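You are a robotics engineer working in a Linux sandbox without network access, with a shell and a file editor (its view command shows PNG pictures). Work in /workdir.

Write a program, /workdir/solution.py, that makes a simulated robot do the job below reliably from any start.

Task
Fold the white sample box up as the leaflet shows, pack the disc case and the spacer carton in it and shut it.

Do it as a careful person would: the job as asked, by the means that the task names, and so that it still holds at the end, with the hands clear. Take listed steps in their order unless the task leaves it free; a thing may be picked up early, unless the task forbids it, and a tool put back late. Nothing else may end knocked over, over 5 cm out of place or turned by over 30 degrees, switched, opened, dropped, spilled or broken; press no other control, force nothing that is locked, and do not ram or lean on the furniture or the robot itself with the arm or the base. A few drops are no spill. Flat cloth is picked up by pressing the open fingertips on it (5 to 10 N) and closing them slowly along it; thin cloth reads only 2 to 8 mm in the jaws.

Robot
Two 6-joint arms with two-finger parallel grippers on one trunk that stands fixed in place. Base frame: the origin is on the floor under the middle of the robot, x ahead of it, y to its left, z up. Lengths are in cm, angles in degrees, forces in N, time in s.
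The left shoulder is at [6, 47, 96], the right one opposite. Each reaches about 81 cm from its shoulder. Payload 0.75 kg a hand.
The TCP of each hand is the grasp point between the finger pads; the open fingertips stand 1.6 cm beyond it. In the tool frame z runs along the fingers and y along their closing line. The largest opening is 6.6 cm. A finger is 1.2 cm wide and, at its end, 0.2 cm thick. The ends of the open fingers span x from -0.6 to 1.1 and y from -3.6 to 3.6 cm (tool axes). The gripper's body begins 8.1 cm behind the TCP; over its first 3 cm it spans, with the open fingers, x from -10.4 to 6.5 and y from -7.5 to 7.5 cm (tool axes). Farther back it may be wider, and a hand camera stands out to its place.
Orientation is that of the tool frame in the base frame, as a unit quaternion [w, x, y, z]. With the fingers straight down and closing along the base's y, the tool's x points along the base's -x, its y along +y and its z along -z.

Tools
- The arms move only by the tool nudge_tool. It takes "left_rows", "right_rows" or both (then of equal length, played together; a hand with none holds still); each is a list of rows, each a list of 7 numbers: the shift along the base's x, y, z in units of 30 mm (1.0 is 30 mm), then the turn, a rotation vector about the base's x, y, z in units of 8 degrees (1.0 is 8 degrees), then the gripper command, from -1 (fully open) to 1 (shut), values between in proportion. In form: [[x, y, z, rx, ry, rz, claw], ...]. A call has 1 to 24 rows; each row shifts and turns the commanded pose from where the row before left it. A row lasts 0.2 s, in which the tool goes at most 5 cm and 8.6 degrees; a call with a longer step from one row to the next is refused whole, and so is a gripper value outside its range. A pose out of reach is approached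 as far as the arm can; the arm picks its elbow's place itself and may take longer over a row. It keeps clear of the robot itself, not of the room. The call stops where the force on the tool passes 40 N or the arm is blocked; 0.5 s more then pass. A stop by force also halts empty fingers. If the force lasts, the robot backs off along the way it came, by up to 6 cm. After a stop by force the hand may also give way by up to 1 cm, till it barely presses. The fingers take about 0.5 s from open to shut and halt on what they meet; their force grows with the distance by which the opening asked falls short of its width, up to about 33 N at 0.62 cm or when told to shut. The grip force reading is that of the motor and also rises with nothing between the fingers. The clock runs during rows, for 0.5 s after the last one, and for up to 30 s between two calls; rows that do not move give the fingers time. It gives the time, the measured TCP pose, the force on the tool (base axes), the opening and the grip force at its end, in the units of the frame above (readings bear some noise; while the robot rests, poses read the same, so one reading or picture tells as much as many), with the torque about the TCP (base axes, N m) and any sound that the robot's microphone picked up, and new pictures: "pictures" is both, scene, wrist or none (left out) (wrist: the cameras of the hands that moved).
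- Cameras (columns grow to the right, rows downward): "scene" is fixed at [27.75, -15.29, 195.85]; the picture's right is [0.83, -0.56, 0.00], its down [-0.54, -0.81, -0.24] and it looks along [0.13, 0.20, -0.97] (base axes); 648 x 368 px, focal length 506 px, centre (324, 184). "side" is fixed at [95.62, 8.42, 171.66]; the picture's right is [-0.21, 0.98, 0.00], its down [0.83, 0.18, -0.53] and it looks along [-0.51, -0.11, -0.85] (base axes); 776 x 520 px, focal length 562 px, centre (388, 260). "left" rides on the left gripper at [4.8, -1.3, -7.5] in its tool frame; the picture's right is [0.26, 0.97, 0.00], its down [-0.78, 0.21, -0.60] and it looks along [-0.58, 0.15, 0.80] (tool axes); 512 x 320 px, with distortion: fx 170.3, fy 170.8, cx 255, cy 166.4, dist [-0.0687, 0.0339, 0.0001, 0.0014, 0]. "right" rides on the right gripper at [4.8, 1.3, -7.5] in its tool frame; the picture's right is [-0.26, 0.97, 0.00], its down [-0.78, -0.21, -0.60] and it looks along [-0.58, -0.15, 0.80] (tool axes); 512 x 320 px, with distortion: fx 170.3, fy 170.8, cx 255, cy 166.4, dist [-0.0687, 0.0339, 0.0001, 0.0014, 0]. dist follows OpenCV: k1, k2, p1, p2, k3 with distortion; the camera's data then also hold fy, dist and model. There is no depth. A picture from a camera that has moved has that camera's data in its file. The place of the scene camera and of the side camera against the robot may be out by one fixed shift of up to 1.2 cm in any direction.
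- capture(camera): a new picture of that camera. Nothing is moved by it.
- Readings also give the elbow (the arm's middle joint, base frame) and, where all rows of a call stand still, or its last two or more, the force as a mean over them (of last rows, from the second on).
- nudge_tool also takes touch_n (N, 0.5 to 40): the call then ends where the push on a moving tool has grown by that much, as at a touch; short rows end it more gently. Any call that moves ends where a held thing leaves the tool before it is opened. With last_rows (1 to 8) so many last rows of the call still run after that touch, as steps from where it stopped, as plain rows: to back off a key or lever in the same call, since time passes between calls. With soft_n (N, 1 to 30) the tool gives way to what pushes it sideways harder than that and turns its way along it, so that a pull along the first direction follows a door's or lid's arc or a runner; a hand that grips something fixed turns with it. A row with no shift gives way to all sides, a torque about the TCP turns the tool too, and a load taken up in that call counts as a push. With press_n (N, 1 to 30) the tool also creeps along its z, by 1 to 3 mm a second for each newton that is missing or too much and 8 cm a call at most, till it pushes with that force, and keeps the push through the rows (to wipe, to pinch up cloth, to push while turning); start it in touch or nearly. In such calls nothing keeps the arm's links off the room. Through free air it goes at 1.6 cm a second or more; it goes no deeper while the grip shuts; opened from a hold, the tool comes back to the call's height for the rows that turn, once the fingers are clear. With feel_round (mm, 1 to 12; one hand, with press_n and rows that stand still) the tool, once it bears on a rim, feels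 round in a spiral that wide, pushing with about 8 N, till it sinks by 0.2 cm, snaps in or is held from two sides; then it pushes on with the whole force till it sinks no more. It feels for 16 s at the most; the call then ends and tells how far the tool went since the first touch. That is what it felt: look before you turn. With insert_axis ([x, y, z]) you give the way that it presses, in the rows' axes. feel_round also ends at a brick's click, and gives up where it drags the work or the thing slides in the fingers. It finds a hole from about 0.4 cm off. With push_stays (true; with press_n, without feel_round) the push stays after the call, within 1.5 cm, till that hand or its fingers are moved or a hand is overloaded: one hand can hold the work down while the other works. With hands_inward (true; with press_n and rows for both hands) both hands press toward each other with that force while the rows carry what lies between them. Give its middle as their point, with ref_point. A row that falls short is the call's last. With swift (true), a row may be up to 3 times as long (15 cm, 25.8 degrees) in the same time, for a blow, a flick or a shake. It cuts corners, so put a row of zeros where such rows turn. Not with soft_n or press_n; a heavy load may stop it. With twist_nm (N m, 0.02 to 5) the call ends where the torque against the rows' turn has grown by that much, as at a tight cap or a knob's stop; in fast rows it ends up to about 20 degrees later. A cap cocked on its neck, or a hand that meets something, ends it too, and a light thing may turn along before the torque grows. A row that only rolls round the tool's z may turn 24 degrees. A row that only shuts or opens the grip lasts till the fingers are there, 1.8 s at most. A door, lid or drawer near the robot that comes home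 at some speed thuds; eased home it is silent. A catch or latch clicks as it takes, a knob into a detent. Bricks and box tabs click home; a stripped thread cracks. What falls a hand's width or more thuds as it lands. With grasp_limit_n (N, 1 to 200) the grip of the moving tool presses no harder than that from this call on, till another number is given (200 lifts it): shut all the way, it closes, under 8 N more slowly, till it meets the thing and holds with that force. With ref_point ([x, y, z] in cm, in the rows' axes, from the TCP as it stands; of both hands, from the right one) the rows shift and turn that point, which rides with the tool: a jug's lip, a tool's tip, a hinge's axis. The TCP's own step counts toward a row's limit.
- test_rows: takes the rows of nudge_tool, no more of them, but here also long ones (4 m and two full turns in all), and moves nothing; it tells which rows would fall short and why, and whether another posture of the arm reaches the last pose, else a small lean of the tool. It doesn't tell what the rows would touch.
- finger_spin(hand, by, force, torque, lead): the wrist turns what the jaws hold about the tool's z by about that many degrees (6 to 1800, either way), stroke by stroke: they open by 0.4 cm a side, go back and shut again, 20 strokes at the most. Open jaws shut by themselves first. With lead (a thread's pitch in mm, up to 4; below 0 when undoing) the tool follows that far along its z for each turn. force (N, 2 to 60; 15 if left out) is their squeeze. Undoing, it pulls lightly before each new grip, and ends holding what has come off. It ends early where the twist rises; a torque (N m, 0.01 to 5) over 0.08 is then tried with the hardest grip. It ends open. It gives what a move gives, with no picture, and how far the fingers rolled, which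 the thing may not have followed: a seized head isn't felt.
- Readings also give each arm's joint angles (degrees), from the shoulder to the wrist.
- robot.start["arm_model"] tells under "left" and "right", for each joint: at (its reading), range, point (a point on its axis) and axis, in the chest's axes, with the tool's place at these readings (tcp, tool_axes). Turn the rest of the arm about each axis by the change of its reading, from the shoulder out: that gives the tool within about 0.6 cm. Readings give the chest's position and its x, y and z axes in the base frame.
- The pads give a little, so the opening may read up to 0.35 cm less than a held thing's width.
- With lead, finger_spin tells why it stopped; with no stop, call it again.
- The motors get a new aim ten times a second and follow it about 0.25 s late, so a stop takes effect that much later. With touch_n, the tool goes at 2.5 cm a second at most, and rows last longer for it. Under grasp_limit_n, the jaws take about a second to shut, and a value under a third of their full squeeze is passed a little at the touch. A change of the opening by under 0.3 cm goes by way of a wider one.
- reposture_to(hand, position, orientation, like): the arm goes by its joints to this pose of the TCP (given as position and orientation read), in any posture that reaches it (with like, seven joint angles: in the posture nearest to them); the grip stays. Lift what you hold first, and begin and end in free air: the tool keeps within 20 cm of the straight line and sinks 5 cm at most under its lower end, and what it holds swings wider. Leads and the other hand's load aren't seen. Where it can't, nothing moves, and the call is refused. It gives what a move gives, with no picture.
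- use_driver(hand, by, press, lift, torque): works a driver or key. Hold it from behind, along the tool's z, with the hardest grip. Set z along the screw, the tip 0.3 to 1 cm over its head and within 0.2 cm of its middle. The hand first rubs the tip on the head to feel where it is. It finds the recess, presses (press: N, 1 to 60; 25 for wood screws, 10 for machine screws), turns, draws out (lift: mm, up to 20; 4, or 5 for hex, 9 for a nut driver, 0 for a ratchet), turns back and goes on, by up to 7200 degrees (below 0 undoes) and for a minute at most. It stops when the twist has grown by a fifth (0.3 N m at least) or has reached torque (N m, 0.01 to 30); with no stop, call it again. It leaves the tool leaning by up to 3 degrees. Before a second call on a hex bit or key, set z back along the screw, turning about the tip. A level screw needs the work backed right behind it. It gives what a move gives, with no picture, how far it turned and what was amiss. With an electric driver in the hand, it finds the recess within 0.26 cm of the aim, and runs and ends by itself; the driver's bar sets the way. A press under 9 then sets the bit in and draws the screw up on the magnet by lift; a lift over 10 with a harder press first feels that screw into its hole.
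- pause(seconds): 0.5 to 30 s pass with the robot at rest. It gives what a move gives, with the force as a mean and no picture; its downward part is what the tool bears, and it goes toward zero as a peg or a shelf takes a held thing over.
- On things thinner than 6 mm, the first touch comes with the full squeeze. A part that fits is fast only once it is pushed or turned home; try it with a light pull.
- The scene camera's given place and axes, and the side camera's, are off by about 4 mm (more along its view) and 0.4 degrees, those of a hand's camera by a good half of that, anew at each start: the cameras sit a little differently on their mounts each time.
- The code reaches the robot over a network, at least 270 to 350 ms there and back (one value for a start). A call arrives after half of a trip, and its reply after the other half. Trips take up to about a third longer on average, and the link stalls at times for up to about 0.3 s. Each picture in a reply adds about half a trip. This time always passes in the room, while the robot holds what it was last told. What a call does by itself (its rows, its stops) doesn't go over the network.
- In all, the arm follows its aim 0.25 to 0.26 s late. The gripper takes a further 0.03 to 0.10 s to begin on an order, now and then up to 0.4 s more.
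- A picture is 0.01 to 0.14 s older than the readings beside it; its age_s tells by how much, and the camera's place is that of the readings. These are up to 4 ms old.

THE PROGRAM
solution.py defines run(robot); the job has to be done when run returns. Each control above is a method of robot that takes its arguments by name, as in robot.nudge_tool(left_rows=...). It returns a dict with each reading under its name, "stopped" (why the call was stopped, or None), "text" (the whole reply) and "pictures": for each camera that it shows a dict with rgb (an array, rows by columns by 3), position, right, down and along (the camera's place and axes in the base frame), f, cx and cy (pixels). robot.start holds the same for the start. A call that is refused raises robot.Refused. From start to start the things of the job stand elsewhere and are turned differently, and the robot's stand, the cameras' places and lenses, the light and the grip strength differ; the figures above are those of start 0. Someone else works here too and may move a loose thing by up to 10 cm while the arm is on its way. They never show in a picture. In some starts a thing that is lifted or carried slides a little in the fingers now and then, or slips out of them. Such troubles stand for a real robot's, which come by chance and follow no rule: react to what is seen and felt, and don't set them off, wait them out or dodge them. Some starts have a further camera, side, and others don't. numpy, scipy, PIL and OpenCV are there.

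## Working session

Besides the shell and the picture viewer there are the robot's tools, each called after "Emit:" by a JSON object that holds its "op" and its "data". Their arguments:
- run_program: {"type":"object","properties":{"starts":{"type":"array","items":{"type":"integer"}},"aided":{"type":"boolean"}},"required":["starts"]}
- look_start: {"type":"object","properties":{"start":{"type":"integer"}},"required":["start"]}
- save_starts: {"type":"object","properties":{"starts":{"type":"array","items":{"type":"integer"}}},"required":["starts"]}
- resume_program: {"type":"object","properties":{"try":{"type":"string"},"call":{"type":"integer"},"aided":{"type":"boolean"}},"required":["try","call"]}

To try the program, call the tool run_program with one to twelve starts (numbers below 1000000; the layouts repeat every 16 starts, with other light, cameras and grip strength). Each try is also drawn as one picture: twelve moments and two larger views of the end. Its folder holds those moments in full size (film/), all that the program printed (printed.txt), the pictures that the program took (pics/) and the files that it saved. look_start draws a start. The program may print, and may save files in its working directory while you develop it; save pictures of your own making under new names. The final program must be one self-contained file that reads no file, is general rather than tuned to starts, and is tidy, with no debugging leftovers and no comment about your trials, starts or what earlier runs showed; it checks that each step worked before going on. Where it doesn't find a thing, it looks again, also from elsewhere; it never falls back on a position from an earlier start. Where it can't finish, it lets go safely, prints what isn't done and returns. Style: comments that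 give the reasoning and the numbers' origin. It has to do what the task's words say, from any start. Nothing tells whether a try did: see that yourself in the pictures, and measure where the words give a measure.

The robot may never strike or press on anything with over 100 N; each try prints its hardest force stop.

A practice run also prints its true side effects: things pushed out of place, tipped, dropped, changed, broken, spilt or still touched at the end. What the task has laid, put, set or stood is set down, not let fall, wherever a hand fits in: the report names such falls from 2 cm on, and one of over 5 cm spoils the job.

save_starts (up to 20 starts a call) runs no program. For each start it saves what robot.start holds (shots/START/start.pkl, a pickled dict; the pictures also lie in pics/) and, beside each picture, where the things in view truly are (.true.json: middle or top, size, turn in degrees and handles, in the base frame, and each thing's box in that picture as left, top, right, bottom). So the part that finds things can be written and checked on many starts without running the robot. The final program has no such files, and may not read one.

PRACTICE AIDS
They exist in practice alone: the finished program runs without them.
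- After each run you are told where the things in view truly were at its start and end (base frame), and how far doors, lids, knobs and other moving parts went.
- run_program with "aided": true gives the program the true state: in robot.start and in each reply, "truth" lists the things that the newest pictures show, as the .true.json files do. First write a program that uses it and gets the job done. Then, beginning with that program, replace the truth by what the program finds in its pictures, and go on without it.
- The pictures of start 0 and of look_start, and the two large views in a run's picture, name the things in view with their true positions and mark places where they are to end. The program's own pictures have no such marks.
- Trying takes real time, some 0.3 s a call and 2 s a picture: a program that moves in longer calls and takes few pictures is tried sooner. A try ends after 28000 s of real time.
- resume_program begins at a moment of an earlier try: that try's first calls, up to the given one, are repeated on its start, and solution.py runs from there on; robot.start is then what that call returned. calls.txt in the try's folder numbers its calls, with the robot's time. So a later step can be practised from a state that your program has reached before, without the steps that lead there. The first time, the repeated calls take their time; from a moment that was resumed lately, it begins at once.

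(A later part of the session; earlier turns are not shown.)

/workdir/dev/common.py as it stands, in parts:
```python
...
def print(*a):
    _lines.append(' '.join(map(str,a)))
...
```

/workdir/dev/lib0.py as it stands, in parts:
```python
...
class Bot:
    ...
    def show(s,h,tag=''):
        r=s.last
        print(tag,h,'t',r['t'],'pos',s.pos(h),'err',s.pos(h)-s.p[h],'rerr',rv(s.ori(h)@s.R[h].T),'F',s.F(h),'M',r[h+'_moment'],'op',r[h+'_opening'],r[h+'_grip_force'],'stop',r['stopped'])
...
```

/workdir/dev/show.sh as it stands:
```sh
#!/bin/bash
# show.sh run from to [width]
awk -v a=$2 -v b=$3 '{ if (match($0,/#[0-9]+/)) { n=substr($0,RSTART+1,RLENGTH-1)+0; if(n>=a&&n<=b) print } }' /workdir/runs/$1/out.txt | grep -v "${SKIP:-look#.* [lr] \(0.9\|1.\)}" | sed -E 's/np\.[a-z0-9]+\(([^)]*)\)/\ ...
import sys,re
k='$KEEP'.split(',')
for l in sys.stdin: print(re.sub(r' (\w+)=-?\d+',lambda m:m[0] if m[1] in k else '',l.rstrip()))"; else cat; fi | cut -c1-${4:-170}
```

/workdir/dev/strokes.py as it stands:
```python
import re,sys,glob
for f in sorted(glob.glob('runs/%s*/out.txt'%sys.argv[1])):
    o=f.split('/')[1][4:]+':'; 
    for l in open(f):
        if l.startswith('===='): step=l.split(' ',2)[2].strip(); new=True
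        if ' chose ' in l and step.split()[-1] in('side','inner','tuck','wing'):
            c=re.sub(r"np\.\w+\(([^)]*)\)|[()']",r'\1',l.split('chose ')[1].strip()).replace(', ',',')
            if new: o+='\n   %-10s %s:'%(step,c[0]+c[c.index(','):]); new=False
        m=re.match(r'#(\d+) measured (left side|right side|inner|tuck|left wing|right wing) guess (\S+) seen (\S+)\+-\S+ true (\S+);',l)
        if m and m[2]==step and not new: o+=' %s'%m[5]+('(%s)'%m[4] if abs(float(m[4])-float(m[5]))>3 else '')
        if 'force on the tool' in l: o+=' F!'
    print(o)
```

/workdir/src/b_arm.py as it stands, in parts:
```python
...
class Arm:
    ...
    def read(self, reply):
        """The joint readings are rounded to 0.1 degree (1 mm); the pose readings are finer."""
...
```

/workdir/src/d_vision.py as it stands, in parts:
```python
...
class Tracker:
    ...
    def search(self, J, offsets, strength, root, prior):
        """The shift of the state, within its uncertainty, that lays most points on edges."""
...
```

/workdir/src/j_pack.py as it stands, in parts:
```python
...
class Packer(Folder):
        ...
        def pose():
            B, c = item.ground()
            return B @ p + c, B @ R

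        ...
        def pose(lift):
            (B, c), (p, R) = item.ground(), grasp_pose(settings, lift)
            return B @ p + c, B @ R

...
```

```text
truly, at the start (base frame, cm): white sample box middle [32.9, 11.7, 74.1], turned 30.0 degrees; disc case middle [50.7, -14.5, 75.1], turned 130.0 degrees; white sample box inside top [32.9, 11.9, 74.3], turned 30.0 degrees; spacer carton middle [61.1, -4.0, 75.1], turned 173.0 degrees; white sample box back wall middle [27.1, 21.9, 74.1], turned to -0.0 degrees (shut 90.0, open 0.0); white sample box left front ear middle [28.7, -4.3, 74.1], turned to -0.0 degrees (shut 90.0, open 0.0); white sample box right side middle [43.1, 17.6, 74.1], turned to 0.0 degrees (shut 90.0, open 0.0); white sample box left side middle [22.8, 5.9, 74.1], turned to 0.0 degrees (shut 90.0, open 0.0); white sample box right back ear middle [37.2, 27.7, 74.1], turned to 0.0 degrees (shut 90.0, open 0.0); white sample box left back ear middle [17.0, 16.0, 74.1], turned to 0.0 degrees (shut 90.0, open 0.0); white sample box inner wall middle [41.7, -3.4, 74.1], turned to -0.0 degrees (shut 90.0, open 0.0); white sample box front wall middle [38.8, 1.6, 74.1], turned to -0.0 degrees (shut 90.0, open 0.0); white sample box wall top middle [40.3, -0.9, 74.1], turned to -0.0 degrees (shut 90.0, open 0.0); white sample box lid middle [21.5, 31.6, 74.1], turned to 0.0 degrees (shut 90.0, open 0.0); white sample box right front ear middle [49.0, 7.4, 74.1], turned to -0.0 degrees (shut 90.0, open 0.0); leaflet middle [57.9, 29.7, 87.3], turned -45.0 degrees
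truly, at the end (base frame, cm): white sample box middle [36.3, 11.7, 74.1], turned 40.0 degrees; disc case middle [62.7, -31.3, 75.1], turned -178.0 degrees; white sample box inside top [36.2, 11.8, 74.3], turned 40.0 degrees; spacer carton middle [67.1, -18.9, 75.1], turned -179.0 degrees; white sample box left side middle [28.4, 5.1, 76.4], turned to 63.7 degrees (shut 90.0, open 0.0); white sample box left front ear middle [35.9, -3.9, 76.4], turned to 0.1 degrees (shut 90.0, open 0.0); white sample box front wall middle [43.8, 2.7, 74.2], turned to 0.1 degrees (shut 90.0, open 0.0); white sample box wall top middle [45.7, 0.5, 74.2], turned to -0.1 degrees (shut 90.0, open 0.0); white sample box inner wall middle [47.5, -1.7, 74.2], turned to -0.1 degrees (shut 90.0, open 0.0); white sample box left back ear middle [20.9, 14.1, 76.4], turned to 0.2 degrees (shut 90.0, open 0.0); white sample box right side middle [43.4, 17.6, 76.7], turned to 88.9 degrees (shut 90.0, open 0.0); white sample box back wall middle [28.8, 20.7, 74.1], turned to 0.1 degrees (shut 90.0, open 0.0); white sample box right front ear middle [51.9, 10.3, 76.7], turned to -41.3 degrees (shut 90.0, open 0.0); white sample box right back ear middle [37.8, 27.2, 76.7], turned to -41.5 degrees (shut 90.0, open 0.0); white sample box left lid wing middle [13.2, 22.7, 74.2], turned to 0.0 degrees (shut 90.0, open 0.0); white sample box lid middle [21.6, 29.3, 74.2], turned to -0.1 degrees (shut 90.0, open 0.0)
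truly, parts that move: white sample box back wall turns from 90 (shut) to 0 (open) degrees: -0 at the start, -0.7 to 0.1 on the way, 0.1 at the end; white sample box left front ear turns from 90 (shut) to 0 (open) degrees: -0 at the start, -0 to 0.5 on the way, 0.1 at the end; white sample box right side turns from 90 (shut) to 0 (open) degrees: 0 at the start, 0 to 162.2 on the way, 88.9 at the end; white sample box left side turns from 90 (shut) to 0 (open) degrees: 0 at the start, 0 to 63.7 on the way, 63.7 at the end; white sample box right back ear turns from 90 (shut) to 0 (open) degrees: 0 at the start, -77.8 to 0 on the way, -41.5 at the end; white sample box left back ear turns from 90 (shut) to 0 (open) degrees: 0 at the start, 0 to 0.3 on the way, 0.2 at the end; white sample box inner wall turns from 90 (shut) to 0 (open) degrees: -0 at the start, -0.1 to -0 on the way, -0.1 at the end; white sample box front wall turns from 90 (shut) to 0 (open) degrees: -0 at the start, -0 to 0.5 on the way, 0.1 at the end
STOP@52 rs 189 [38,11,46] STOP@660 STOP@1006 STOP@1330 STOP@1692
FAILED #1801 limit

start 136: the program ran to its end; ended at 2432 s after 1098 calls; force stops 8, the hardest at 49 N; side effects: none; picture: runs/062_start136/film.png
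truly, at the start (base frame, cm): white sample box middle [49.0, 3.7, 74.1], turned 5.0 degrees; disc case middle [37.5, -34.0, 75.1], turned 33.0 degrees; white sample box inside top [49.0, 3.9, 74.3], turned 5.0 degrees; spacer carton middle [51.9, -29.3, 75.1], turned 118.0 degrees; white sample box left side middle [37.3, 2.7, 74.1], turned to 0.0 degrees (shut 90.0, open 0.0); white sample box left back ear middle [36.4, 14.3, 74.1], turned to 0.0 degrees (shut 90.0, open 0.0); white sample box back wall middle [48.0, 15.4, 74.1], turned to -0.0 degrees (shut 90.0, open 0.0); white sample box left front ear middle [38.3, -9.0, 74.1], turned to -0.0 degrees (shut 90.0, open 0.0); white sample box left lid wing middle [36.4, 26.0, 74.1], turned to 0.0 degrees (shut 90.0, open 0.0); white sample box front wall middle [50.0, -8.0, 74.1], turned to -0.0 degrees (shut 90.0, open 0.0); white sample box lid middle [47.1, 26.5, 74.1], turned to 0.0 degrees (shut 90.0, open 0.0); white sample box inner wall middle [50.5, -13.7, 74.1], turned to -0.0 degrees (shut 90.0, open 0.0); white sample box wall top middle [50.2, -10.9, 74.1], turned to -0.0 degrees (shut 90.0, open 0.0); white sample box right side middle [60.7, 4.7, 74.1], turned to 0.0 degrees (shut 90.0, open 0.0); white sample box right back ear middle [59.7, 16.3, 74.1], turned to 0.0 degrees (shut 90.0, open 0.0); white sample box right front ear middle [61.7, -7.0, 74.1], turned to -0.0 degrees (shut 90.0, open 0.0)
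truly, at the end (base frame, cm): white sample box middle [46.9, -20.9, 74.1], turned -3.0 degrees; disc case middle [47.2, -17.1, 75.4], turned 178.0 degrees; white sample box inside top [46.9, -20.8, 74.3], turned -3.0 degrees; spacer carton middle [47.5, -23.6, 75.4], turned -3.0 degrees; white sample box wall top middle [46.5, -29.8, 79.3], turned to 88.4 degrees (shut 90.0, open 0.0); white sample box lid flap middle [47.5, -10.5, 97.3], turned to 7.3 degrees (shut 90.0, open 0.0); white sample box left lid wing middle [38.8, -10.8, 86.8], turned to 92.7 degrees (shut 90.0, open 0.0); white sample box front wall middle [46.5, -30.1, 76.7], turned to 89.5 degrees (shut 90.0, open 0.0); white sample box inner wall middle [46.5, -29.4, 76.8], turned to 90.8 degrees (shut 90.0, open 0.0); white sample box left side middle [37.9, -20.5, 76.7], turned to 91.5 degrees (shut 90.0, open 0.0); white sample box lid middle [47.5, -9.3, 86.7], turned to 45.4 degrees (shut 90.0, open 0.0); white sample box left back ear middle [41.2, -11.7, 76.6], turned to 88.3 degrees (shut 90.0, open 0.0); white sample box right lid wing middle [56.0, -11.7, 86.8], turned to 93.4 degrees (shut 90.0, open 0.0); white sample box right side middle [56.0, -21.4, 76.7], turned to 91.5 degrees (shut 90.0, open 0.0)
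truly, parts that move: white sample box left side turns from 90 (shut) to 0 (open) degrees: 0 at the start, 0 to 160.6 on the way, 91.5 at the end; white sample box left back ear turns from 90 (shut) to 0 (open) degrees: 0 at the start, -73 to 150.3 on the way, 88.3 at the end; white sample box back wall turns from 90 (shut) to 0 (open) degrees: -0 at the start, -2 to 90.5 on the way, 49.7 at the end; white sample box left front ear turns from 90 (shut) to 0 (open) degrees: -0 at the start, -71.6 to 154.4 on the way, 89.6 at the end; white sample box left lid wing turns from 90 (shut) to 0 (open) degrees: 0 at the start, 0 to 160.9 on the way, 92.7 at the end; white sample box front wall turns from 90 (shut) to 0 (open) degrees: -0 at the start, -0.3 to 90.6 on the way, 89.5 at the end; white sample box lid turns from 90 (shut) to 0 (open) degrees: 0 at the start, -1.1 to 79.3 on the way, 45.4 at the end; white sample box inner wall turns from 90 (shut) to 0 (open) degrees: -0 at the start, -0 to 155 on the way, 90.8 at the end
tuck 68 [40,-3,12] ls 94 rs 99 lbe 22 rbe 20 lfe 21 rfe 21 inner 106 raise 17 STOP@580 front 52 [44,-4,11] lw 96 rw 83 back 26 dc 25 sc 27 STOP@938 STOP@972 STOP@1005 STOP@1031 STOP@1066
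FAILED #1098 the box is not to be seen

start 137: the program ran to its end; ended at 2254 s after 1110 calls; force stops 9, the hardest at 46 N; side effects: flatbox inner is still touched; picture: runs/062_start137/film.png
truly, at the start (base frame, cm): white sample box middle [39.9, 0.0, 74.1], turned -7.0 degrees; disc case middle [37.9, -31.0, 75.1], turned -148.0 degrees; white sample box inside top [39.9, 0.2, 74.3], turned -7.0 degrees; spacer carton middle [52.0, -32.1, 75.1], turned -54.0 degrees; white sample box left side middle [28.3, 1.5, 74.1], turned to -0.0 degrees (shut 90.0, open 0.0); white sample box back wall middle [41.3, 11.7, 74.1], turned to -0.0 degrees (shut 90.0, open 0.0); white sample box left back ear middle [29.7, 13.0, 74.1], turned to 0.0 degrees (shut 90.0, open 0.0); white sample box front wall middle [38.5, -11.6, 74.1], turned to -0.0 degrees (shut 90.0, open 0.0); white sample box left front ear middle [26.9, -10.2, 74.1], turned to -0.0 degrees (shut 90.0, open 0.0); white sample box right side middle [51.5, -1.4, 74.1], turned to 0.0 degrees (shut 90.0, open 0.0); white sample box wall top middle [38.1, -14.5, 74.1], turned to -0.0 degrees (shut 90.0, open 0.0); white sample box inner wall middle [37.8, -17.3, 74.1], turned to -0.0 degrees (shut 90.0, open 0.0); white sample box right back ear middle [52.9, 10.2, 74.1], turned to 0.0 degrees (shut 90.0, open 0.0); white sample box right front ear middle [50.1, -13.0, 74.1], turned to -0.0 degrees (shut 90.0, open 0.0); white sample box lid middle [42.7, 22.8, 74.1], turned to 0.0 degrees (shut 90.0, open 0.0); white sample box left lid wing middle [32.1, 24.4, 74.1], turned to 0.0 degrees (shut 90.0, open 0.0)
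truly, at the end (base frame, cm): white sample box middle [42.4, 2.5, 74.1], turned 49.0 degrees; disc case middle [37.9, -31.0, 75.1], turned -148.0 degrees; white sample box inside top [42.2, 2.7, 74.3], turned 49.0 degrees; spacer carton middle [52.0, -32.1, 75.1], turned -54.0 degrees; white sample box inner wall middle [51.0, -5.1, 76.6], turned to 120.8 degrees (shut 90.0, open 0.0); white sample box front wall middle [50.9, -5.0, 75.3], turned to 26.9 degrees (shut 90.0, open 0.0); white sample box wall top middle [52.7, -6.6, 76.8], turned to 43.9 degrees (shut 90.0, open 0.0); white sample box left front ear middle [44.7, -7.8, 76.6], turned to 93.6 degrees (shut 90.0, open 0.0); white sample box right front ear middle [52.9, 1.5, 76.7], turned to 93.6 degrees (shut 90.0, open 0.0); white sample box right side middle [48.4, 9.4, 76.7], turned to 90.5 degrees (shut 90.0, open 0.0); white sample box left side middle [36.3, -4.3, 76.7], turned to 91.1 degrees (shut 90.0, open 0.0); white sample box left back ear middle [31.3, 4.0, 76.6], turned to 81.7 degrees (shut 90.0, open 0.0); white sample box right back ear middle [39.7, 13.3, 76.7], turned to 83.9 degrees (shut 90.0, open 0.0); white sample box back wall middle [33.6, 10.3, 74.2], turned to 0.1 degrees (shut 90.0, open 0.0); leaflet middle [80.1, 1.7, 87.3], turned -108.0 degrees; white sample box lid middle [25.2, 17.7, 74.2], turned to -0.1 degrees (shut 90.0, open 0.0)
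truly, parts that move: white sample box left side turns from 90 (shut) to 0 (open) degrees: -0 at the start, -0 to 161.9 on the way, 91.1 at the end; white sample box back wall turns from 90 (shut) to 0 (open) degrees: -0 at the start, -1.7 to 2.2 on the way, 0.1 at the end; white sample box left back ear turns from 90 (shut) to 0 (open) degrees: 0 at the start, -77.1 to 146.6 on the way, 81.7 at the end; white sample box front wall turns from 90 (shut) to 0 (open) degrees: -0 at the start, -0.7 to 90.6 on the way, 26.9 at the end; white sample box left front ear turns from 90 (shut) to 0 (open) degrees: -0 at the start, -76.7 to 152.7 on the way, 93.6 at the end; white sample box right side turns from 90 (shut) to 0 (open) degrees: 0 at the start, 0 to 161.7 on the way, 90.5 at the end; white sample box wall top turns from 90 (shut) to 0 (open) degrees: -0 at the start, -5.6 to 63.7 on the way, 43.9 at the end; white sample box inner wall turns from 90 (shut) to 0 (open) degrees: -0 at the start, -0.1 to 148.3 on the way, 120.8 at the end
ls 151 rs 177 lbe 22 rbe 39 lfe 21 rfe 28 [39,-1,-9] [41,3,41] inner 277 raise 19 STOP@821 STOP@851 STOP@932 STOP@985 STOP@1051
FAILED #1109 the box is not where it was

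start 138: the program ran to its end; ended at 2684 s after 1260 calls; force stops 14, the hardest at 51 N; side effects: none; picture: runs/062_start138/film.png
truly, at the start (base frame, cm): white sample box middle [38.2, 12.2, 74.1], turned 64.0 degrees; disc case middle [54.4, -17.8, 75.1], turned 141.0 degrees; white sample box inside top [38.1, 12.3, 74.3], turned 64.0 degrees; spacer carton middle [65.3, -11.7, 75.1], turned -88.0 degrees; white sample box left front ear middle [43.7, -3.5, 74.1], turned to -0.0 degrees (shut 90.0, open 0.0); white sample box back wall middle [27.6, 17.3, 74.1], turned to -0.0 degrees (shut 90.0, open 0.0); white sample box left side middle [33.1, 1.6, 74.1], turned to 0.0 degrees (shut 90.0, open 0.0); white sample box right back ear middle [32.8, 27.8, 74.1], turned to 0.0 degrees (shut 90.0, open 0.0); white sample box left back ear middle [22.6, 6.7, 74.1], turned to 0.0 degrees (shut 90.0, open 0.0); white sample box right side middle [43.3, 22.7, 74.1], turned to 0.0 degrees (shut 90.0, open 0.0); white sample box lid middle [17.6, 22.1, 74.1], turned to 0.0 degrees (shut 90.0, open 0.0); white sample box right lid wing middle [21.9, 31.9, 74.1], turned to 0.0 degrees (shut 90.0, open 0.0); white sample box left lid wing middle [12.6, 12.6, 74.1], turned to 0.0 degrees (shut 90.0, open 0.0); white sample box front wall middle [48.8, 7.1, 74.1], turned to -0.0 degrees (shut 90.0, open 0.0); white sample box wall top middle [51.4, 5.8, 74.1], turned to -0.0 degrees (shut 90.0, open 0.0); white sample box inner wall middle [53.9, 4.6, 74.1], turned to -0.0 degrees (shut 90.0, open 0.0)
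truly, at the end (base frame, cm): white sample box middle [41.1, -4.4, 74.1], turned 11.0 degrees; disc case middle [40.1, -0.3, 75.4], turned -172.0 degrees; white sample box inside top [41.1, -4.2, 74.3], turned 11.0 degrees; spacer carton middle [41.5, -7.4, 75.4], turned -169.0 degrees; leaflet middle [55.8, 42.2, 87.3], turned -49.0 degrees; white sample box left front ear middle [36.8, -14.3, 76.7], turned to 89.6 degrees (shut 90.0, open 0.0); white sample box wall top middle [42.9, -13.0, 79.3], turned to 89.2 degrees (shut 90.0, open 0.0); white sample box front wall middle [43.0, -13.4, 76.7], turned to 89.4 degrees (shut 90.0, open 0.0); white sample box inner wall middle [42.8, -12.7, 76.7], turned to 90.0 degrees (shut 90.0, open 0.0); white sample box lid flap middle [42.7, -12.2, 76.6], turned to 85.8 degrees (shut 90.0, open 0.0); white sample box left side middle [32.2, -6.2, 76.7], turned to 90.5 degrees (shut 90.0, open 0.0)
truly, parts that move: white sample box left front ear turns from 90 (shut) to 0 (open) degrees: -0 at the start, -76.8 to 156.9 on the way, 89.6 at the end; white sample box back wall turns from 90 (shut) to 0 (open) degrees: -0 at the start, -2.1 to 90.5 on the way, 87.7 at the end; white sample box left side turns from 90 (shut) to 0 (open) degrees: 0 at the start, 0 to 162 on the way, 90.5 at the end; white sample box right back ear turns from 90 (shut) to 0 (open) degrees: 0 at the start, -77.9 to 149.4 on the way, 89.5 at the end; white sample box left back ear turns from 90 (shut) to 0 (open) degrees: 0 at the start, -77.2 to 151.5 on the way, 89.5 at the end; white sample box right side turns from 90 (shut) to 0 (open) degrees: 0 at the start, 0 to 162.2 on the way, 89.6 at the end; white sample box lid turns from 90 (shut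) to 0 (open) degrees: 0 at the start, -1.7 to 94.5 on the way, 94 at the end; white sample box right lid wing turns from 90 (shut) to 0 (open) degrees: 0 at the start, 0 to 161 on the way, 95.8 at the end
ls 111 rs 104 [41,-1,14] lbe 29 rbe 22 lfe 19 rfe 19 inner 156 raise 20 [36,5,21] STOP@617 [36,4,22] STOP@709 [36,4,24] front 70 tuck 123 [42,-4,6] lw 88 rw 71 back 22 dc 29 STOP@1186 sc 27 lid 41
   #1260 lid seen 88 87 0.0 gap 6.59 g0 F [ 0. -0.  1.] miss [ 0.17  0.23 -0.02] LFE=90 back=88 LS=90 RBE=90 LBE=90 RS=90 lid=94 RW=96 LW=89 front=89 top=89 inner=90 RFE=90 tuck=86 box 41.1 -4.4 0

start 139: the program ran to its end; ended at 2090 s after 951 calls; force stops 10, the hardest at 50 N; side effects: none; picture: runs/062_start139/film.png
truly, at the start (base frame, cm): white sample box middle [42.6, 0.5, 74.1], turned -14.0 degrees; disc case middle [35.1, -26.1, 75.1], turned -91.0 degrees; white sample box inside top [42.7, 0.7, 74.3], turned -14.0 degrees; spacer carton middle [53.4, -31.3, 75.1], turned 77.0 degrees; white sample box left side middle [31.3, 3.3, 74.1], turned to 0.0 degrees (shut 90.0, open 0.0); white sample box left front ear middle [28.5, -8.1, 74.1], turned to -0.0 degrees (shut 90.0, open 0.0); white sample box left back ear middle [34.0, 14.7, 74.1], turned to 0.0 degrees (shut 90.0, open 0.0); white sample box front wall middle [39.9, -10.9, 74.1], turned to -0.0 degrees (shut 90.0, open 0.0); white sample box back wall middle [45.4, 11.9, 74.1], turned to -0.0 degrees (shut 90.0, open 0.0); white sample box wall top middle [39.2, -13.7, 74.1], turned to -0.0 degrees (shut 90.0, open 0.0); white sample box inner wall middle [38.5, -16.4, 74.1], turned to -0.0 degrees (shut 90.0, open 0.0); white sample box right side middle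 [54.0, -2.2, 74.1], turned to 0.0 degrees (shut 90.0, open 0.0); white sample box right front ear middle [51.2, -13.6, 74.1], turned to -0.0 degrees (shut 90.0, open 0.0); white sample box right back ear middle [56.8, 9.1, 74.1], turned to 0.0 degrees (shut 90.0, open 0.0); white sample box left lid wing middle [37.7, 25.7, 74.1], turned to 0.0 degrees (shut 90.0, open 0.0); white sample box lid middle [48.1, 22.8, 74.1], turned to 0.0 degrees (shut 90.0, open 0.0)
truly, at the end (base frame, cm): white sample box middle [39.4, -0.6, 74.1], turned -9.0 degrees; disc case middle [37.0, -31.7, 75.1], turned -180.0 degrees; white sample box inside top [39.4, -0.4, 74.3], turned -9.0 degrees; spacer carton middle [53.4, -31.3, 75.1], turned 77.0 degrees; white sample box wall top middle [38.1, -9.4, 79.3], turned to 84.2 degrees (shut 90.0, open 0.0); white sample box inner wall middle [38.2, -9.0, 76.8], turned to 94.9 degrees (shut 90.0, open 0.0); white sample box front wall middle [38.0, -9.7, 76.7], turned to 89.5 degrees (shut 90.0, open 0.0); white sample box right front ear middle [44.2, -10.3, 76.7], turned to 89.6 degrees (shut 90.0, open 0.0); white sample box left front ear middle [32.0, -8.4, 76.7], turned to 89.6 degrees (shut 90.0, open 0.0); white sample box right side middle [48.4, -2.0, 76.7], turned to 90.5 degrees (shut 90.0, open 0.0); white sample box left side middle [30.4, 0.7, 76.7], turned to 90.5 degrees (shut 90.0, open 0.0); white sample box right back ear middle [47.0, 7.4, 76.7], turned to 85.5 degrees (shut 90.0, open 0.0); white sample box left back ear middle [34.5, 9.2, 76.7], turned to 85.7 degrees (shut 90.0, open 0.0); white sample box back wall middle [41.1, 11.0, 74.2], turned to 0.0 degrees (shut 90.0, open 0.0); white sample box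 lid middle [42.8, 22.1, 74.2], turned to -0.0 degrees (shut 90.0, open 0.0); white sample box right lid wing middle [51.3, 21.1, 76.1], turned to 94.8 degrees (shut 90.0, open 0.0)
truly, parts that move: white sample box left side turns from 90 (shut) to 0 (open) degrees: 0 at the start, 0 to 161.9 on the way, 90.5 at the end; white sample box left front ear turns from 90 (shut) to 0 (open) degrees: -0 at the start, -76.4 to 155.2 on the way, 89.6 at the end; white sample box left back ear turns from 90 (shut) to 0 (open) degrees: 0 at the start, -76.8 to 154.7 on the way, 85.7 at the end; white sample box front wall turns from 90 (shut) to 0 (open) degrees: -0 at the start, -0.3 to 90.6 on the way, 89.5 at the end; white sample box back wall turns from 90 (shut) to 0 (open) degrees: -0 at the start, -1.6 to 1.4 on the way, 0 at the end; white sample box wall top turns from 90 (shut) to 0 (open) degrees: -0 at the start, -0.1 to 86.3 on the way, 84.2 at the end; white sample box inner wall turns from 90 (shut) to 0 (open) degrees: -0 at the start, -0 to 155 on the way, 94.9 at the end; white sample box right side turns from 90 (shut) to 0 (open) degrees: 0 at the start, 0 to 161.4 on the way, 90.5 at the end
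rs 129 ls 99 lbe 19 rbe 23 lfe 22 [40,-3,-10] rfe 32 inner 82 raise 17 front 59 tuck 99 lw 85 rw 90 STOP@851 STOP@872 STOP@895 STOP@921 STOP@937
FAILED #951 the box is not where it was

start 140: the program ran to its end; ended at 2309 s after 1000 calls; force stops 8, the hardest at 47 N; side effects: none; picture: runs/062_start140/film.png
truly, at the start (base frame, cm): white sample box middle [34.5, 3.1, 74.1], turned -12.0 degrees; disc case middle [27.3, -31.9, 75.1], turned -112.0 degrees; white sample box inside top [34.6, 3.3, 74.3], turned -12.0 degrees; spacer carton middle [40.0, -34.6, 75.1], turned 139.0 degrees; white sample box back wall middle [36.9, 14.6, 74.1], turned to -0.0 degrees (shut 90.0, open 0.0); white sample box left side middle [23.1, 5.5, 74.1], turned to 0.0 degrees (shut 90.0, open 0.0); white sample box right side middle [46.0, 0.7, 74.1], turned to 0.0 degrees (shut 90.0, open 0.0); white sample box front wall middle [32.2, -8.4, 74.1], turned to -0.0 degrees (shut 90.0, open 0.0); white sample box left back ear middle [25.4, 16.9, 74.1], turned to 0.0 degrees (shut 90.0, open 0.0); white sample box right back ear middle [48.4, 12.2, 74.1], turned to 0.0 degrees (shut 90.0, open 0.0); white sample box wall top middle [31.6, -11.2, 74.1], turned to -0.0 degrees (shut 90.0, open 0.0); white sample box left front ear middle [20.7, -6.0, 74.1], turned to -0.0 degrees (shut 90.0, open 0.0); white sample box right front ear middle [43.6, -10.8, 74.1], turned to -0.0 degrees (shut 90.0, open 0.0); white sample box inner wall middle [31.0, -14.0, 74.1], turned to -0.0 degrees (shut 90.0, open 0.0); white sample box lid middle [39.2, 25.6, 74.1], turned to 0.0 degrees (shut 90.0, open 0.0); white sample box left lid wing middle [28.8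, 28.1, 74.1], turned to 0.0 degrees (shut 90.0, open 0.0)
truly, at the end (base frame, cm): white sample box middle [37.9, -0.7, 74.1], turned -15.0 degrees; disc case middle [27.3, -31.9, 75.1], turned -112.0 degrees; white sample box inside top [38.0, -0.6, 74.3], turned -15.0 degrees; spacer carton middle [40.0, -34.6, 75.1], turned 139.0 degrees; white sample box left front ear middle [29.1, -7.6, 77.2], turned to 88.2 degrees (shut 90.0, open 0.0); white sample box right front ear middle [41.6, -10.9, 76.7], turned to 88.2 degrees (shut 90.0, open 0.0); white sample box left side middle [28.6, 1.8, 76.7], turned to 78.7 degrees (shut 90.0, open 0.0); white sample box front wall middle [34.9, -12.1, 74.2], turned to 0.2 degrees (shut 90.0, open 0.0); white sample box wall top middle [34.1, -14.8, 74.2], turned to -0.9 degrees (shut 90.0, open 0.0); white sample box inner wall middle [33.4, -17.5, 75.0], turned to 20.1 degrees (shut 90.0, open 0.0); white sample box right side middle [46.8, -3.1, 76.7], turned to 89.9 degrees (shut 90.0, open 0.0); white sample box left back ear middle [33.6, 9.9, 77.2], turned to 84.0 degrees (shut 90.0, open 0.0); white sample box right back ear middle [46.5, 6.7, 76.7], turned to 78.7 degrees (shut 90.0, open 0.0); white sample box back wall middle [41.0, 10.6, 74.1], turned to -0.0 degrees (shut 90.0, open 0.0); white sample box left lid wing middle [33.6, 24.5, 74.2], turned to 0.7 degrees (shut 90.0, open 0.0); white sample box lid middle [43.9, 21.4, 74.1], turned to 0.0 degrees (shut 90.0, open 0.0)
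truly, parts that move: white sample box back wall turns from 90 (shut) to 0 (open) degrees: -0 at the start, -1.2 to 4.1 on the way, -0 at the end; white sample box left side turns from 90 (shut) to 0 (open) degrees: 0 at the start, 0 to 162.1 on the way, 78.7 at the end; white sample box right side turns from 90 (shut) to 0 (open) degrees: 0 at the start, 0 to 161.8 on the way, 89.9 at the end; white sample box front wall turns from 90 (shut) to 0 (open) degrees: -0 at the start, -1.6 to 4.4 on the way, 0.2 at the end; white sample box left back ear turns from 90 (shut) to 0 (open) degrees: 0 at the start, -77.7 to 149 on the way, 84 at the end; white sample box right back ear turns from 90 (shut) to 0 (open) degrees: 0 at the start, -76.6 to 156.4 on the way, 78.7 at the end; white sample box wall top turns from 90 (shut) to 0 (open) degrees: -0 at the start, -3.9 to 9.6 on the way, -0.9 at the end; white sample box left front ear turns from 90 (shut) to 0 (open) degrees: -0 at the start, -77.4 to 154.2 on the way, 88.2 at the end
[40,4,-14] rs 142 ls 117 [41,-3,-10] lbe 33 rbe 19 lfe 19 rfe 25 [39,-2,-9] inner 140 raise 23 STOP@631 STOP@704 STOP@772 STOP@843 STOP@916 [39,-1,-14]
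FAILED #1000 the front wall's tabs have not clicked home
```

```bash
cd /workdir; python dev/strokes.py 062 | sed -E 's/ (8[0-9]|9[0-9])\.[0-9]\b//g; s/\.[0-9]\b//g' | cut -c1-170
```

```text
start128:
   right side l,-5.25,0,1: 0 F! 0 0 0 0 F! 18 30 60
   left side  l,7,15,1: F! 0 F! 3 F! 16 28 F! 63
   inner      r,0,15,1: F! 11(4) 19 25 F! 57 79
   tuck       l,6,0,1: F! 0 F! 22(19) F! 32 F! 63
   left wing  l,20,0,-1: F! 0 F! 0 F! 0 F! 7 F! 23 F! 38 64
   right wing l,22,0,1: 6 24(28) 35(38) 57
start129:
   left side  l,-1.75,0,-1: 0 0 3 20 31 63
   right side l,0,0,1: 17 30 38 61
   inner      r,0,0,-1: 11 21 29 55
   tuck       l,6,0,1: F! 23 F! 32 64
   left wing  l,20,0,-1: 0 F! 0 0 0 0 0 1 F! 22 35 63
   right wing l,20,0,1: F! 20 F! 35 F! 63
start130:
   left side  l,0,0,-1: 0 F! 18 31 52
   right side l,7,0,1: F! 13 28 37 62
   inner      r,0,8,1: 10(15) 20(24) 29 61
   tuck       l,6,8,1: F! 0 F! 17 34 35 F! 36 37 37 37 37 38 F! 38 F! 35 38 65
   left wing  l,20,0,-1: F! 20 34 65
   right wing l,24,0,1: F! 5 21(25) 35 63
start131:
   left side  l,0,0,-1: 0 F! 0 0 1 5 16 26 43 62
   right side l,0,0,1: 1 18 28 41 62
   inner      r,0,15,1: 1 F! 5 F! 16(13) F! 21 29(25) F! 55
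   tuck       l,6,0,1: F! 0 F! 0 F! 0 F! 0 F! 0 F! 0 F! 14 F! 23 31 31 F! 32 31 32 31 F! 33 31 67
   left wing  l,20,0,-1: F! 0 F! 0 F! 1 F! 5 F! 5 F! 5 20 F! 35 63
   right wing l,24,0,1: 0 1 3 19 32 64
start132:
   left side  l,-5.25,0,-1: 0 0 0 0 0 0 0 0 0 0 0 0 0 0 0 0 0 0 0 0 0
   left side  l,-7,0,-1: 0 8 18 25 34 59
   right side l,-7,0,1: 0 0 0 0 0 0 0 0 1 F! 20 31 60
   inner      r,0,0,-1: 10 18 26 58
   tuck       l,6,0,1: F! 24 F! 47 F! 47 F! 47 F! 47 F! 47 F! 47 F! 47 F! 47 F! 47 F! 47 F! 47 F! 47 F! 47 F! 47 F! 47 F! 47 F! 47 F! 47 F! 47 47
   tuck       l,0,0,1: F! 47 F! 47 F! 47 F! 47 F! 47 F! 47 F! 47 F! 47 F! 47 F! 47 F! 47 F! 47 F! 47 F! 47 F! 47 F! 47 F! 47 F! 47 F! 47 F! 47 47
   tuck       l,0,0,1: F! 47 F! 47 F! 47 F! 47
start133:
   right side r,-7,0,-1: 1 21 34 42 62
   left side  l,5.25,0,1: F! 3 F! 23 F! 36 F! 61
   inner      l,0,8,-1: 12 21 27 34 60
   tuck       l,0,0,1: 4 25 39 65
   left wing  l,24,0,-1: F! 19 37 F! 65
   right wing l,22,8,1: 0 24 39 64
start134:
   right side l,-3,0,1: 0 0 F! 0 0 0 1 16 29 61
   left side  l,0,0,-1: 0 0 0 0 0 0 0 0 0 0 0 0 0 0 0 0 0 0 0 0 0
   left side  l,-1.75,0,-1: 0 0 0 0 0 0 0 0 0 0 0 0 0 0 0 0 0 0 0 0 0
   left side  l,-1.75,0,-1: 0 0 0 0 0 0 0 0 0 0 0 0 0 0 0 0 0 0 0 0 0
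   left side  l,-3,0,-1: 0 0 0 0 0 0 0 0 0 0 0 F! 0 0 0 0 0 0 0 F! 0 0 0
   left side  l,-3,0,-1: 0 0 1 F! 4 18
start136:
   tuck       l,0,0,1: F! 21 F! 35 F! 65
   left side  r,-7,-8,-1: 23 35 F! 61
   right side l,7,-8,1: 13 26 38 62
   inner      r,0,0,1: F! 9 19 27 62
   left wing  l,20,0,1: F! 27(16) F! 42(48) F! 63
   right wing l,24,0,1: 9 26 38 64
start137:
   left side  l,7,8,1: F! 21(8) F! 22(-8) F! 36(8) F! 36 F! 61
   right side r,-7,15,-1: 0 0 0 7 18 31 61
   inner      r,0,15,1: 14(11) F! 21 F! 28 F! 73 35(60) 29(56) 27(56) 26(56) 25(58) 25(42) 49 75 F! F!
start138:
   left side  l,0,0,-1: 0 3 18 31 61
   right side l,0,0,1: F! 3 F! 21 33 61
   inner      r,0,8,1: F! 12(5) F! 20(8) F! 20(4) F! 25(34) 32(28) 55(59)(83)(96) F! F!
   tuck       l,6,0,1: F! 0 F! 17 F! 34(29) F! 34 F! 34 F! 65
   left wing  l,20,0,1: F! 14 29 65
   right wing l,24,0,1: 18(23) 32 62
start139:
   right side r,-7,8,-1: 0 0 3 21 31 60
   left side  r,-7,0,1: F! 18(13) 29 38 60
   inner      r,0,8,1: F! 14 27(30) F! 55 78
   tuck       l,0,0,1: F! 0 F! 12 F! 27 41 64
   left wing  l,24,0,1: F! 0 F! 18 F! 34 F! 64
   right wing l,20,0,1: 17 34 64
start140:
   right side l,7,0,1: 2 20 30 59 58
   left side  l,7,0,1: F! 0 F! 13 F! 29 F! 65(39) F! 68
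   inner      r,0,8,1: F! 13 F! 24 F! 76(71) 31(73) 29(73) 28(74) 28(99)
```

```bash
cd /workdir && cat > dev/stops.py <<'E'
import re,sys,glob
from collections import Counter
C=Counter()
for f in sorted(glob.glob('runs/%s*/out.txt'%sys.argv[1])):
    L=open(f).read().split('\n')
    for i,l in enumerate(L):
        if l.startswith('===='): step=l.split(' ',2)[2].strip()
        if 'force on the tool' in l:
            n=int(re.search(r'#(\d+)',l)[1])
            for k in L[i-1::-1]:
                m=re.search(r'#(\d+) ?([a-z]+( \d+\.\d)?)',k)
                if m and 'stopped' not in k: break
            tag=m[2] if m[2].startswith(('roll','tilt')) else m[2].split()[0]
            if k.strip().startswith('look'): tag='look'
            C[tag,n-int(m[1]),]+=1
print(C.most_common(30))
E
python dev/stops.py 062; KEEP=tuck dev/show.sh 062_start132 1040 1130 200 | grep -v "look#" | head -30
```

```text
[(('shut', 1), 48), (('tilt 40.0', 1), 34), (('roll 40.0', 1), 31), (('look', 1), 20), (('tilt 28.0', 1), 7), (('roll 32.0', 1), 6), (('tilt 15.7', 1), 4), (('squeezed', 1), 4), (('tilt 15.9', 1), 2), (('tilt 15.4', 1), 1), (('look', 2), 1), (('roll 0.0', 1), 1), (('tilt 15.2', 1), 1), (('tilt 14.9', 1), 1), (('roll 24.0', 1), 1)]
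#1041 measured front guess 20 seen 15.4+-1.4 true 18.5; inner guess 89 seen 84.7+-2.0 true 80.7; fit 0.65 33 box off [0.59 0.24] 0.1
==== #1042 front
 #1053 drawn 1.0 gap 0.20 g33 F [ 1. 0. -0.] miss [-0.14 0.08 -0.07] box 35.9 1.0 1
#1057 measured left side guess 89 seen 88.0+-0.6 true 88.7; fit 0.97 68 box off [0.66 0.28] -0.2
#1057 chose ('right', (0, -20, 1)) ('left', (([2. , 4. , 0.45]), ([0.27, 0.15, 0.95]), ([-0.5 , 0.87, 0. ]))) ('left', (([ 7. , -8.7 , 5.63]), ([0.47, 0.41, 0.78]), ([-0.88, 0.22, 0.41])))
 #1068 beside 0.0 gap 6.59 g0 F [-0. 1. -0.] miss [0.01 0.13 0.01] box 36.0 1.0 0
 #1069 lift 70.0 gap 6.59 g0 F [ 3. -2. -2.] miss [ 0.36 -1.13 -0.18] box 36.0 1.0 0
 #1070 push 2.2 gap 6.59 g1 F [ 1. -4. -2.] miss [ 0.23 -0.61 0.03] box 36.0 1.1 0
 #1071 push 3.4 gap 6.59 g1 F [ 0. -3. -2.] miss [ 0.21 -0.01 0.22] box 36.0 1.1 0
 #1072 push 4.0 gap 6.59 g1 F [ 1. -2. -0.] miss [ 0.16 -0.14 0.15] box 36.0 1.1 0
 #1073 push 4.0 gap 6.59 g1 F [ 1. -3. -1.] miss [ 0.13 -0.11 0.13] box 36.0 1.1 0
 #1074 push 4.0 gap 4.06 g1 F [-4. -2. -0.] miss [-0.34 0. -0.16] box 36.0 1.1 0
 #1075 push 2.6 gap 4.06 g0 F [ 0. -3. 0.] miss [0.03 0.14 0.02] box 36.0 1.1 0
 #1076 push 1.8 gap 3.82 g0 F [ 2. -1. -1.] miss [0.01 0.2 0.07] box 36.0 1.1 0
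 #1077 push 1.7 gap 3.55 g1 F [ 1. -1. 0.] miss [0.01 0.12 0.17] box 36.0 1.1 0
 #1078 push 2.0 gap 3.31 g0 F [-0. -0. 1.] miss [-0.02 0.05 0.06] box 36.0 1.1 0
 #1079 push 1.9 gap 2.89 g2 F [ 1. -1. 1.] miss [-0.03 0.11 0.23] box 36.0 1.1 0
 #1080 push 1.8 gap 2.61 g1 F [-1. -2. 1.] miss [0.01 0.1 0.22] box 36.0 1.1 0
 #1081 push 2.2 gap 2.77 g1 F [-1. -1. 2.] miss [0.08 0.09 0.44] box 36.0 1.1 0
 #1082 stopped in row 3 (right hand): the held thing left the tool; the commanded pose is now the measured one
 #1082 push 3.7 gap 2.22 g5 F [1. 1. 0.] miss [0.12 0.09 0.66] box 36.0 1.1 0
 #1085 push 4.0 gap 1.83 g14 F [-0. -2. 6.] miss [0.16 0.13 0.82] box 36.0 1.1 0
 #1086 push 4.0 gap 1.64 g19 F [-0. -0. 6.] miss [0.18 0.32 0.9 ] box 36.0 1.1 0
 #1087 squeezed 0.0 gap 1.25 g21 F [-2. -0. 7.] miss [0.19 0.14 0.88] box 36.0 1.1 0
 #1105 open 1.4 gap 1.33 g1 F [-1. -1. 1.] miss [-0.04 0.43 0.69] box 35.8 1.4 0
 #1106 squeezed 0.0 gap 0.82 g33 F [-0. -1. 5.] miss [ 0.1 -0.07 0.64] box 35.8 1.5 0
 #1107 pressed 27.0 gap 0.00 g6 F [-3. -2. 35.] miss [-0.02 0.52 -0.24] box 35.8 1.5 0
 #1108 heard: click, click
 #1108 open 1.4 gap 1.36 g0 F [-2. 0. 0.] miss [ 0.09 -0.01 0.61] box 35.8 1.5 0
#1112 measured fit 0.95 38 box off [0.58 0.06] 0.2
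```

```bash
cd /workdir && KEEP=tuck dev/show.sh 062_start132 1113 1175 210 | grep -v "look#" | sed 's/stopped in row/STOP row/; s/the force on the tool passed its limit//; s/(the readings.*//' | head -32; grep -n "1131\|1132" runs/062_start132/calls.txt | head
```

```text
==== #1113 tuck
 #1124 drawn 4.0 gap 0.20 g33 F [ 1. 1. -1.] miss [0.02 0.04 0.04] box 49.6 -2.7 0
#1128 measured left side guess 89 seen 90.4+-0.6 true 90.5; fit 0.00 10 box off [0.66 0.29] 0.4
#1129 chose ('left', (6.0, 0, 1))
 #1141 shut 5.5 gap 5.54 g4 F [ 1. 1. 24.] miss [ 0.04 0.03 -0. ] box 49.6 -2.7 0
 #1143 tilt 15.2 gap 5.38 g10 F [-0. 5. 26.] miss [ 0.1 -0.03 -0. ] tuck=23 box 49.6 -2.7 0
 #1144 tilt 28.0 gap 5.19 g10 F [-1. 4. 25.] miss [ 0.07 -0.03 -0.02] tuck=40 box 49.6 -2.7 0
 #1145 tilt 40.0 gap 4.84 g10 F [ 1. 9. 26.] miss [ 0.06 0.05 -0.02] tuck=54 box 49.6 -2.7 0
 #1146 STOP row 3 (left hand):  at 44 N 
#1151 measured tuck guess 10 seen 23.7+-2.6 true 24.2; fit 0.89 31 box off [0.65 0.34] 0.3
#1151 chose ('left', (6.0, 0, 1))
 #1158 shut 5.1 gap 4.99 g10 F [ 0. 4. 21.] miss [0.03 0.32 0.03] tuck=26 box 49.5 -2.6 0
 #1159 roll 8.0 gap 4.88 g5 F [-1. 8. 24.] miss [0.08 0.33 0.02] tuck=37 box 49.5 -2.6 0
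 #1160 roll 16.0 gap 4.72 g5 F [-0. 8. 21.] miss [0.07 0.29 0.01] tuck=48 box 49.5 -2.6 0
 #1161 roll 24.0 gap 4.49 g5 F [-0. 7. 20.] miss [0.07 0.27 0.01] tuck=59 box 49.5 -2.6 0
 #1162 roll 32.0 gap 4.25 g8 F [-0. 4. 22.] miss [0.06 0.24 0.03] tuck=70 box 49.5 -2.6 0
 #1163 roll 40.0 gap 3.47 g0 F [-0. 5. 19.] miss [ 0.08 0.05 -0.16] tuck=90 box 49.5 -2.6 0
 #1164 STOP row 3 (left hand):  at 45 N 
#1169 measured tuck guess 34 seen 46.4+-1.2 true 47.1; fit 0.94 34 box off [0.68 0.32] 0.2
#1169 chose ('left', (6.0, 0, 1))
533:533 1131.4 s nudge_tool
534:534 1131.7 s capture
1131:1131 2426.2 s nudge_tool
1132:1132 2427.8 s nudge_tool
```

```bash
cd /workdir && cat > dev/sh <<'E'
#!/bin/bash
# sh run from to KEEP [width]
KEEP=${4:-none} /workdir/dev/show.sh $1 $2 $3 400 | grep -v "${SK:-look#}" | sed 's/stopped in row/STOP row/; s/the force on the tool passed its limit//; s/(the readings.*//; s/; the commanded pose.*//' | cut -c1-${5:-150}
E
chmod +x dev/sh; dev/sh 062_start132 1169 1200 tuck; dev/sh 062_start131 690 760 tuck | head -30;  python - <<'E'
import re,glob
n=0
for f in sorted(glob.glob('/workdir/runs/062*/out.txt')):
    L=open(f).read().split('\n')
    for i,l in enumerate(L):
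        if 'force on the tool' in l and L[i-1].strip().startswith('look'): print(f[-11:-8],re.findall(r'#\d+|row \d+|\d+ N',l),end=' ')
E
```

```text
#1169 measured tuck guess 34 seen 46.4+-1.2 true 47.1; fit 0.94 34 box off [0.68 0.32] 0.2
#1169 chose ('left', (6.0, 0, 1))
 #1177 shut 4.2 gap 2.57 g0 F [-0. 10. 28.] miss [0.03 0.65 0.01] tuck=61 box 49.0 -2.1 0
 #1178 STOP row 3 (left hand):  at 43 N 
#1183 measured tuck guess 56 seen 46.8+-1.1 true 47.1; fit 0.97 62 box off [0.7 0.29] -0.3
#1183 chose ('left', (6.0, 0, 1))
 #1191 shut 4.2 gap 2.57 g0 F [-1. 8. 24.] miss [ 0.06 0.51 -0. ] tuck=62 box 49.2 -2.3 0
 #1192 STOP row 3 (left hand):  at 40 N 
#1197 measured tuck guess 57 seen 47.1+-1.1 true 47.1; fit 0.95 60 box off [0.62 0.33] 0.3
#1197 chose ('left', (6.0, 0, 1))
 #692 drawn 2.0 gap 0.18 g25 F [ 1. -1. -2.] miss [ 0.02 -0.02 -0.18] box 37.7 4.4 1
#696 measured right side guess 89 seen 86.5+-0.3 true 87.4; fit 0.77 75 box off [-0.3 -0.27] -0.5
#696 chose ('right', (0, -20, 1)) ('left', (([2. , 4. , 0.3]), ([-0., -0., 1.]), ([-0.5 , 0.87, 0. ]))) ('left', (([ 7. , -8.7 , 5.63]), ([0.47, 0.41,
 #712 beside 0.0 gap 6.58 g0 F [ 2. 1. -2.] miss [0.11 0.04 0.02] box 37.3 4.3 0
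 #713 lift 70.0 gap 6.60 g0 F [ 0. -2. -2.] miss [ 0.36 -1.27 -0.38] box 37.3 4.3 0
 #714 push 4.0 gap 6.60 g0 F [ 0. -4. -2.] miss [ 0.36 -0.97 -0.35] box 37.3 4.3 0
 #715 push 4.0 gap 6.60 g0 F [-0. -3. -2.] miss [ 0.31 -0.69 -0.19] box 37.3 4.3 0
 #716 push 4.0 gap 6.60 g0 F [-0. -5. -1.] miss [ 0.29 -0.52 -0.12] box 37.3 4.3 0
 #717 push 4.0 gap 6.60 g0 F [ 3. -4. -1.] miss [ 0.28 -0.46 -0.08] box 37.3 4.3 0
 #718 push 4.0 gap 4.08 g2 F [ 1. -1. -2.] miss [-0.01 0.31 -0. ] box 37.3 4.3 0
 #719 push 3.4 gap 4.08 g1 F [-0. -2. -0.] miss [-0.11 0.27 0.1 ] box 37.3 4.3 0
 #720 push 3.1 gap 3.80 g1 F [ 0. -1. -0.] miss [-0.1 0.29 0.14] box 37.3 4.3 0
 #721 push 3.2 gap 3.54 g1 F [ 1. -1. 1.] miss [-0.09 0.17 0.18] box 37.3 4.3 0
 #722 push 2.9 gap 3.41 g1 F [-2. -2. -1.] miss [-0.13 0.15 0.22] box 37.3 4.3 0
 #723 push 2.1 gap 2.86 g2 F [3. 0. 2.] miss [0.05 0.32 0.28] box 37.3 4.3 0
 #724 push 4.0 gap 3.12 g0 F [-0. -1. 0.] miss [-0.17 0.39 0.39] box 37.3 4.3 0
 #725 push 4.0 gap 2.52 g2 F [-2. -2. 2.] miss [0.04 0.24 0.63] box 37.3 4.3 0
 #726 STOP row 3 (right hand): the held thing left the tool
 #726 push 4.0 gap 2.39 g1 F [1. 0. 1.] miss [0.08 0.3 0.87] box 37.3 4.3 0
 #729 push 4.0 gap 1.79 g12 F [-2. -0. 6.] miss [0.15 0.26 0.96] box 37.3 4.4 0
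 #730 push 4.0 gap 1.46 g21 F [-3. -0. 5.] miss [0.16 0.39 1.03] box 37.3 4.4 0
 #731 squeezed 0.0 gap 1.30 g18 F [-2. -0. 4.] miss [0.15 0.32 1.03] box 37.3 4.4 0
 #741 open 1.4 gap 1.38 g0 F [-1. 1. 1.] miss [0.21 0.06 0.87] box 37.3 4.4 0
 #742 squeezed 0.0 gap 0.81 g25 F [-0. 1. 7.] miss [0.24 0.05 0.83] box 37.4 4.4 0
 #743 pressed 27.0 gap 0.00 g20 F [-4. -1. 35.] miss [ 0.21 0.48 -0.18] box 37.4 4.4 0
 #744 heard: click, click
 #744 open 1.4 gap 1.30 g0 F [-0. 1. 1.] miss [0.05 0.12 0.62] box 37.4 4.4 0
#748 measured fit 0.97 28 box off [-0.56 -0.35] -0.2
==== #749 tuck
#750 chose ('left', (6.0, 0, 1))
128 ['#971', 'row 6', '44 N'] 128 ['#984', 'row 7', '44 N'] 128 ['#1001', 'row 6', '47 N'] 129 ['#683', 'row 7', '42 N'] 130 ['#591', 'row 6', '40 N'] 131 ['#765', 'row 6', '45 N'] 131 ['#779', 'row 7', '40 N'] 131 ['#793', 'row 5', '45 N'] 131 ['#804', 'row 7', '44 N'] 131 ['#817', 'row 7', '42 N'] 131 ['#828', 'row 7', '42 N'] 131 ['#1057', 'row 6', '43 N'] 131 ['#1130', 'row 6', '41 N'] 131 ['#1142', 'row 7', '40 N'] 132 ['#1220', 'row 8', '40 N'] 134 ['#170', 'row 6', '42 N'] 134 ['#1672', 'row 6', '44 N'] 137 ['#147', 'row 6', '42 N'] 138 ['#806', 'row 7', '40 N'] 139 ['#664', 'row 7', '42 N'] 140 ['#196', 'row 6', '42 N'] 
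```

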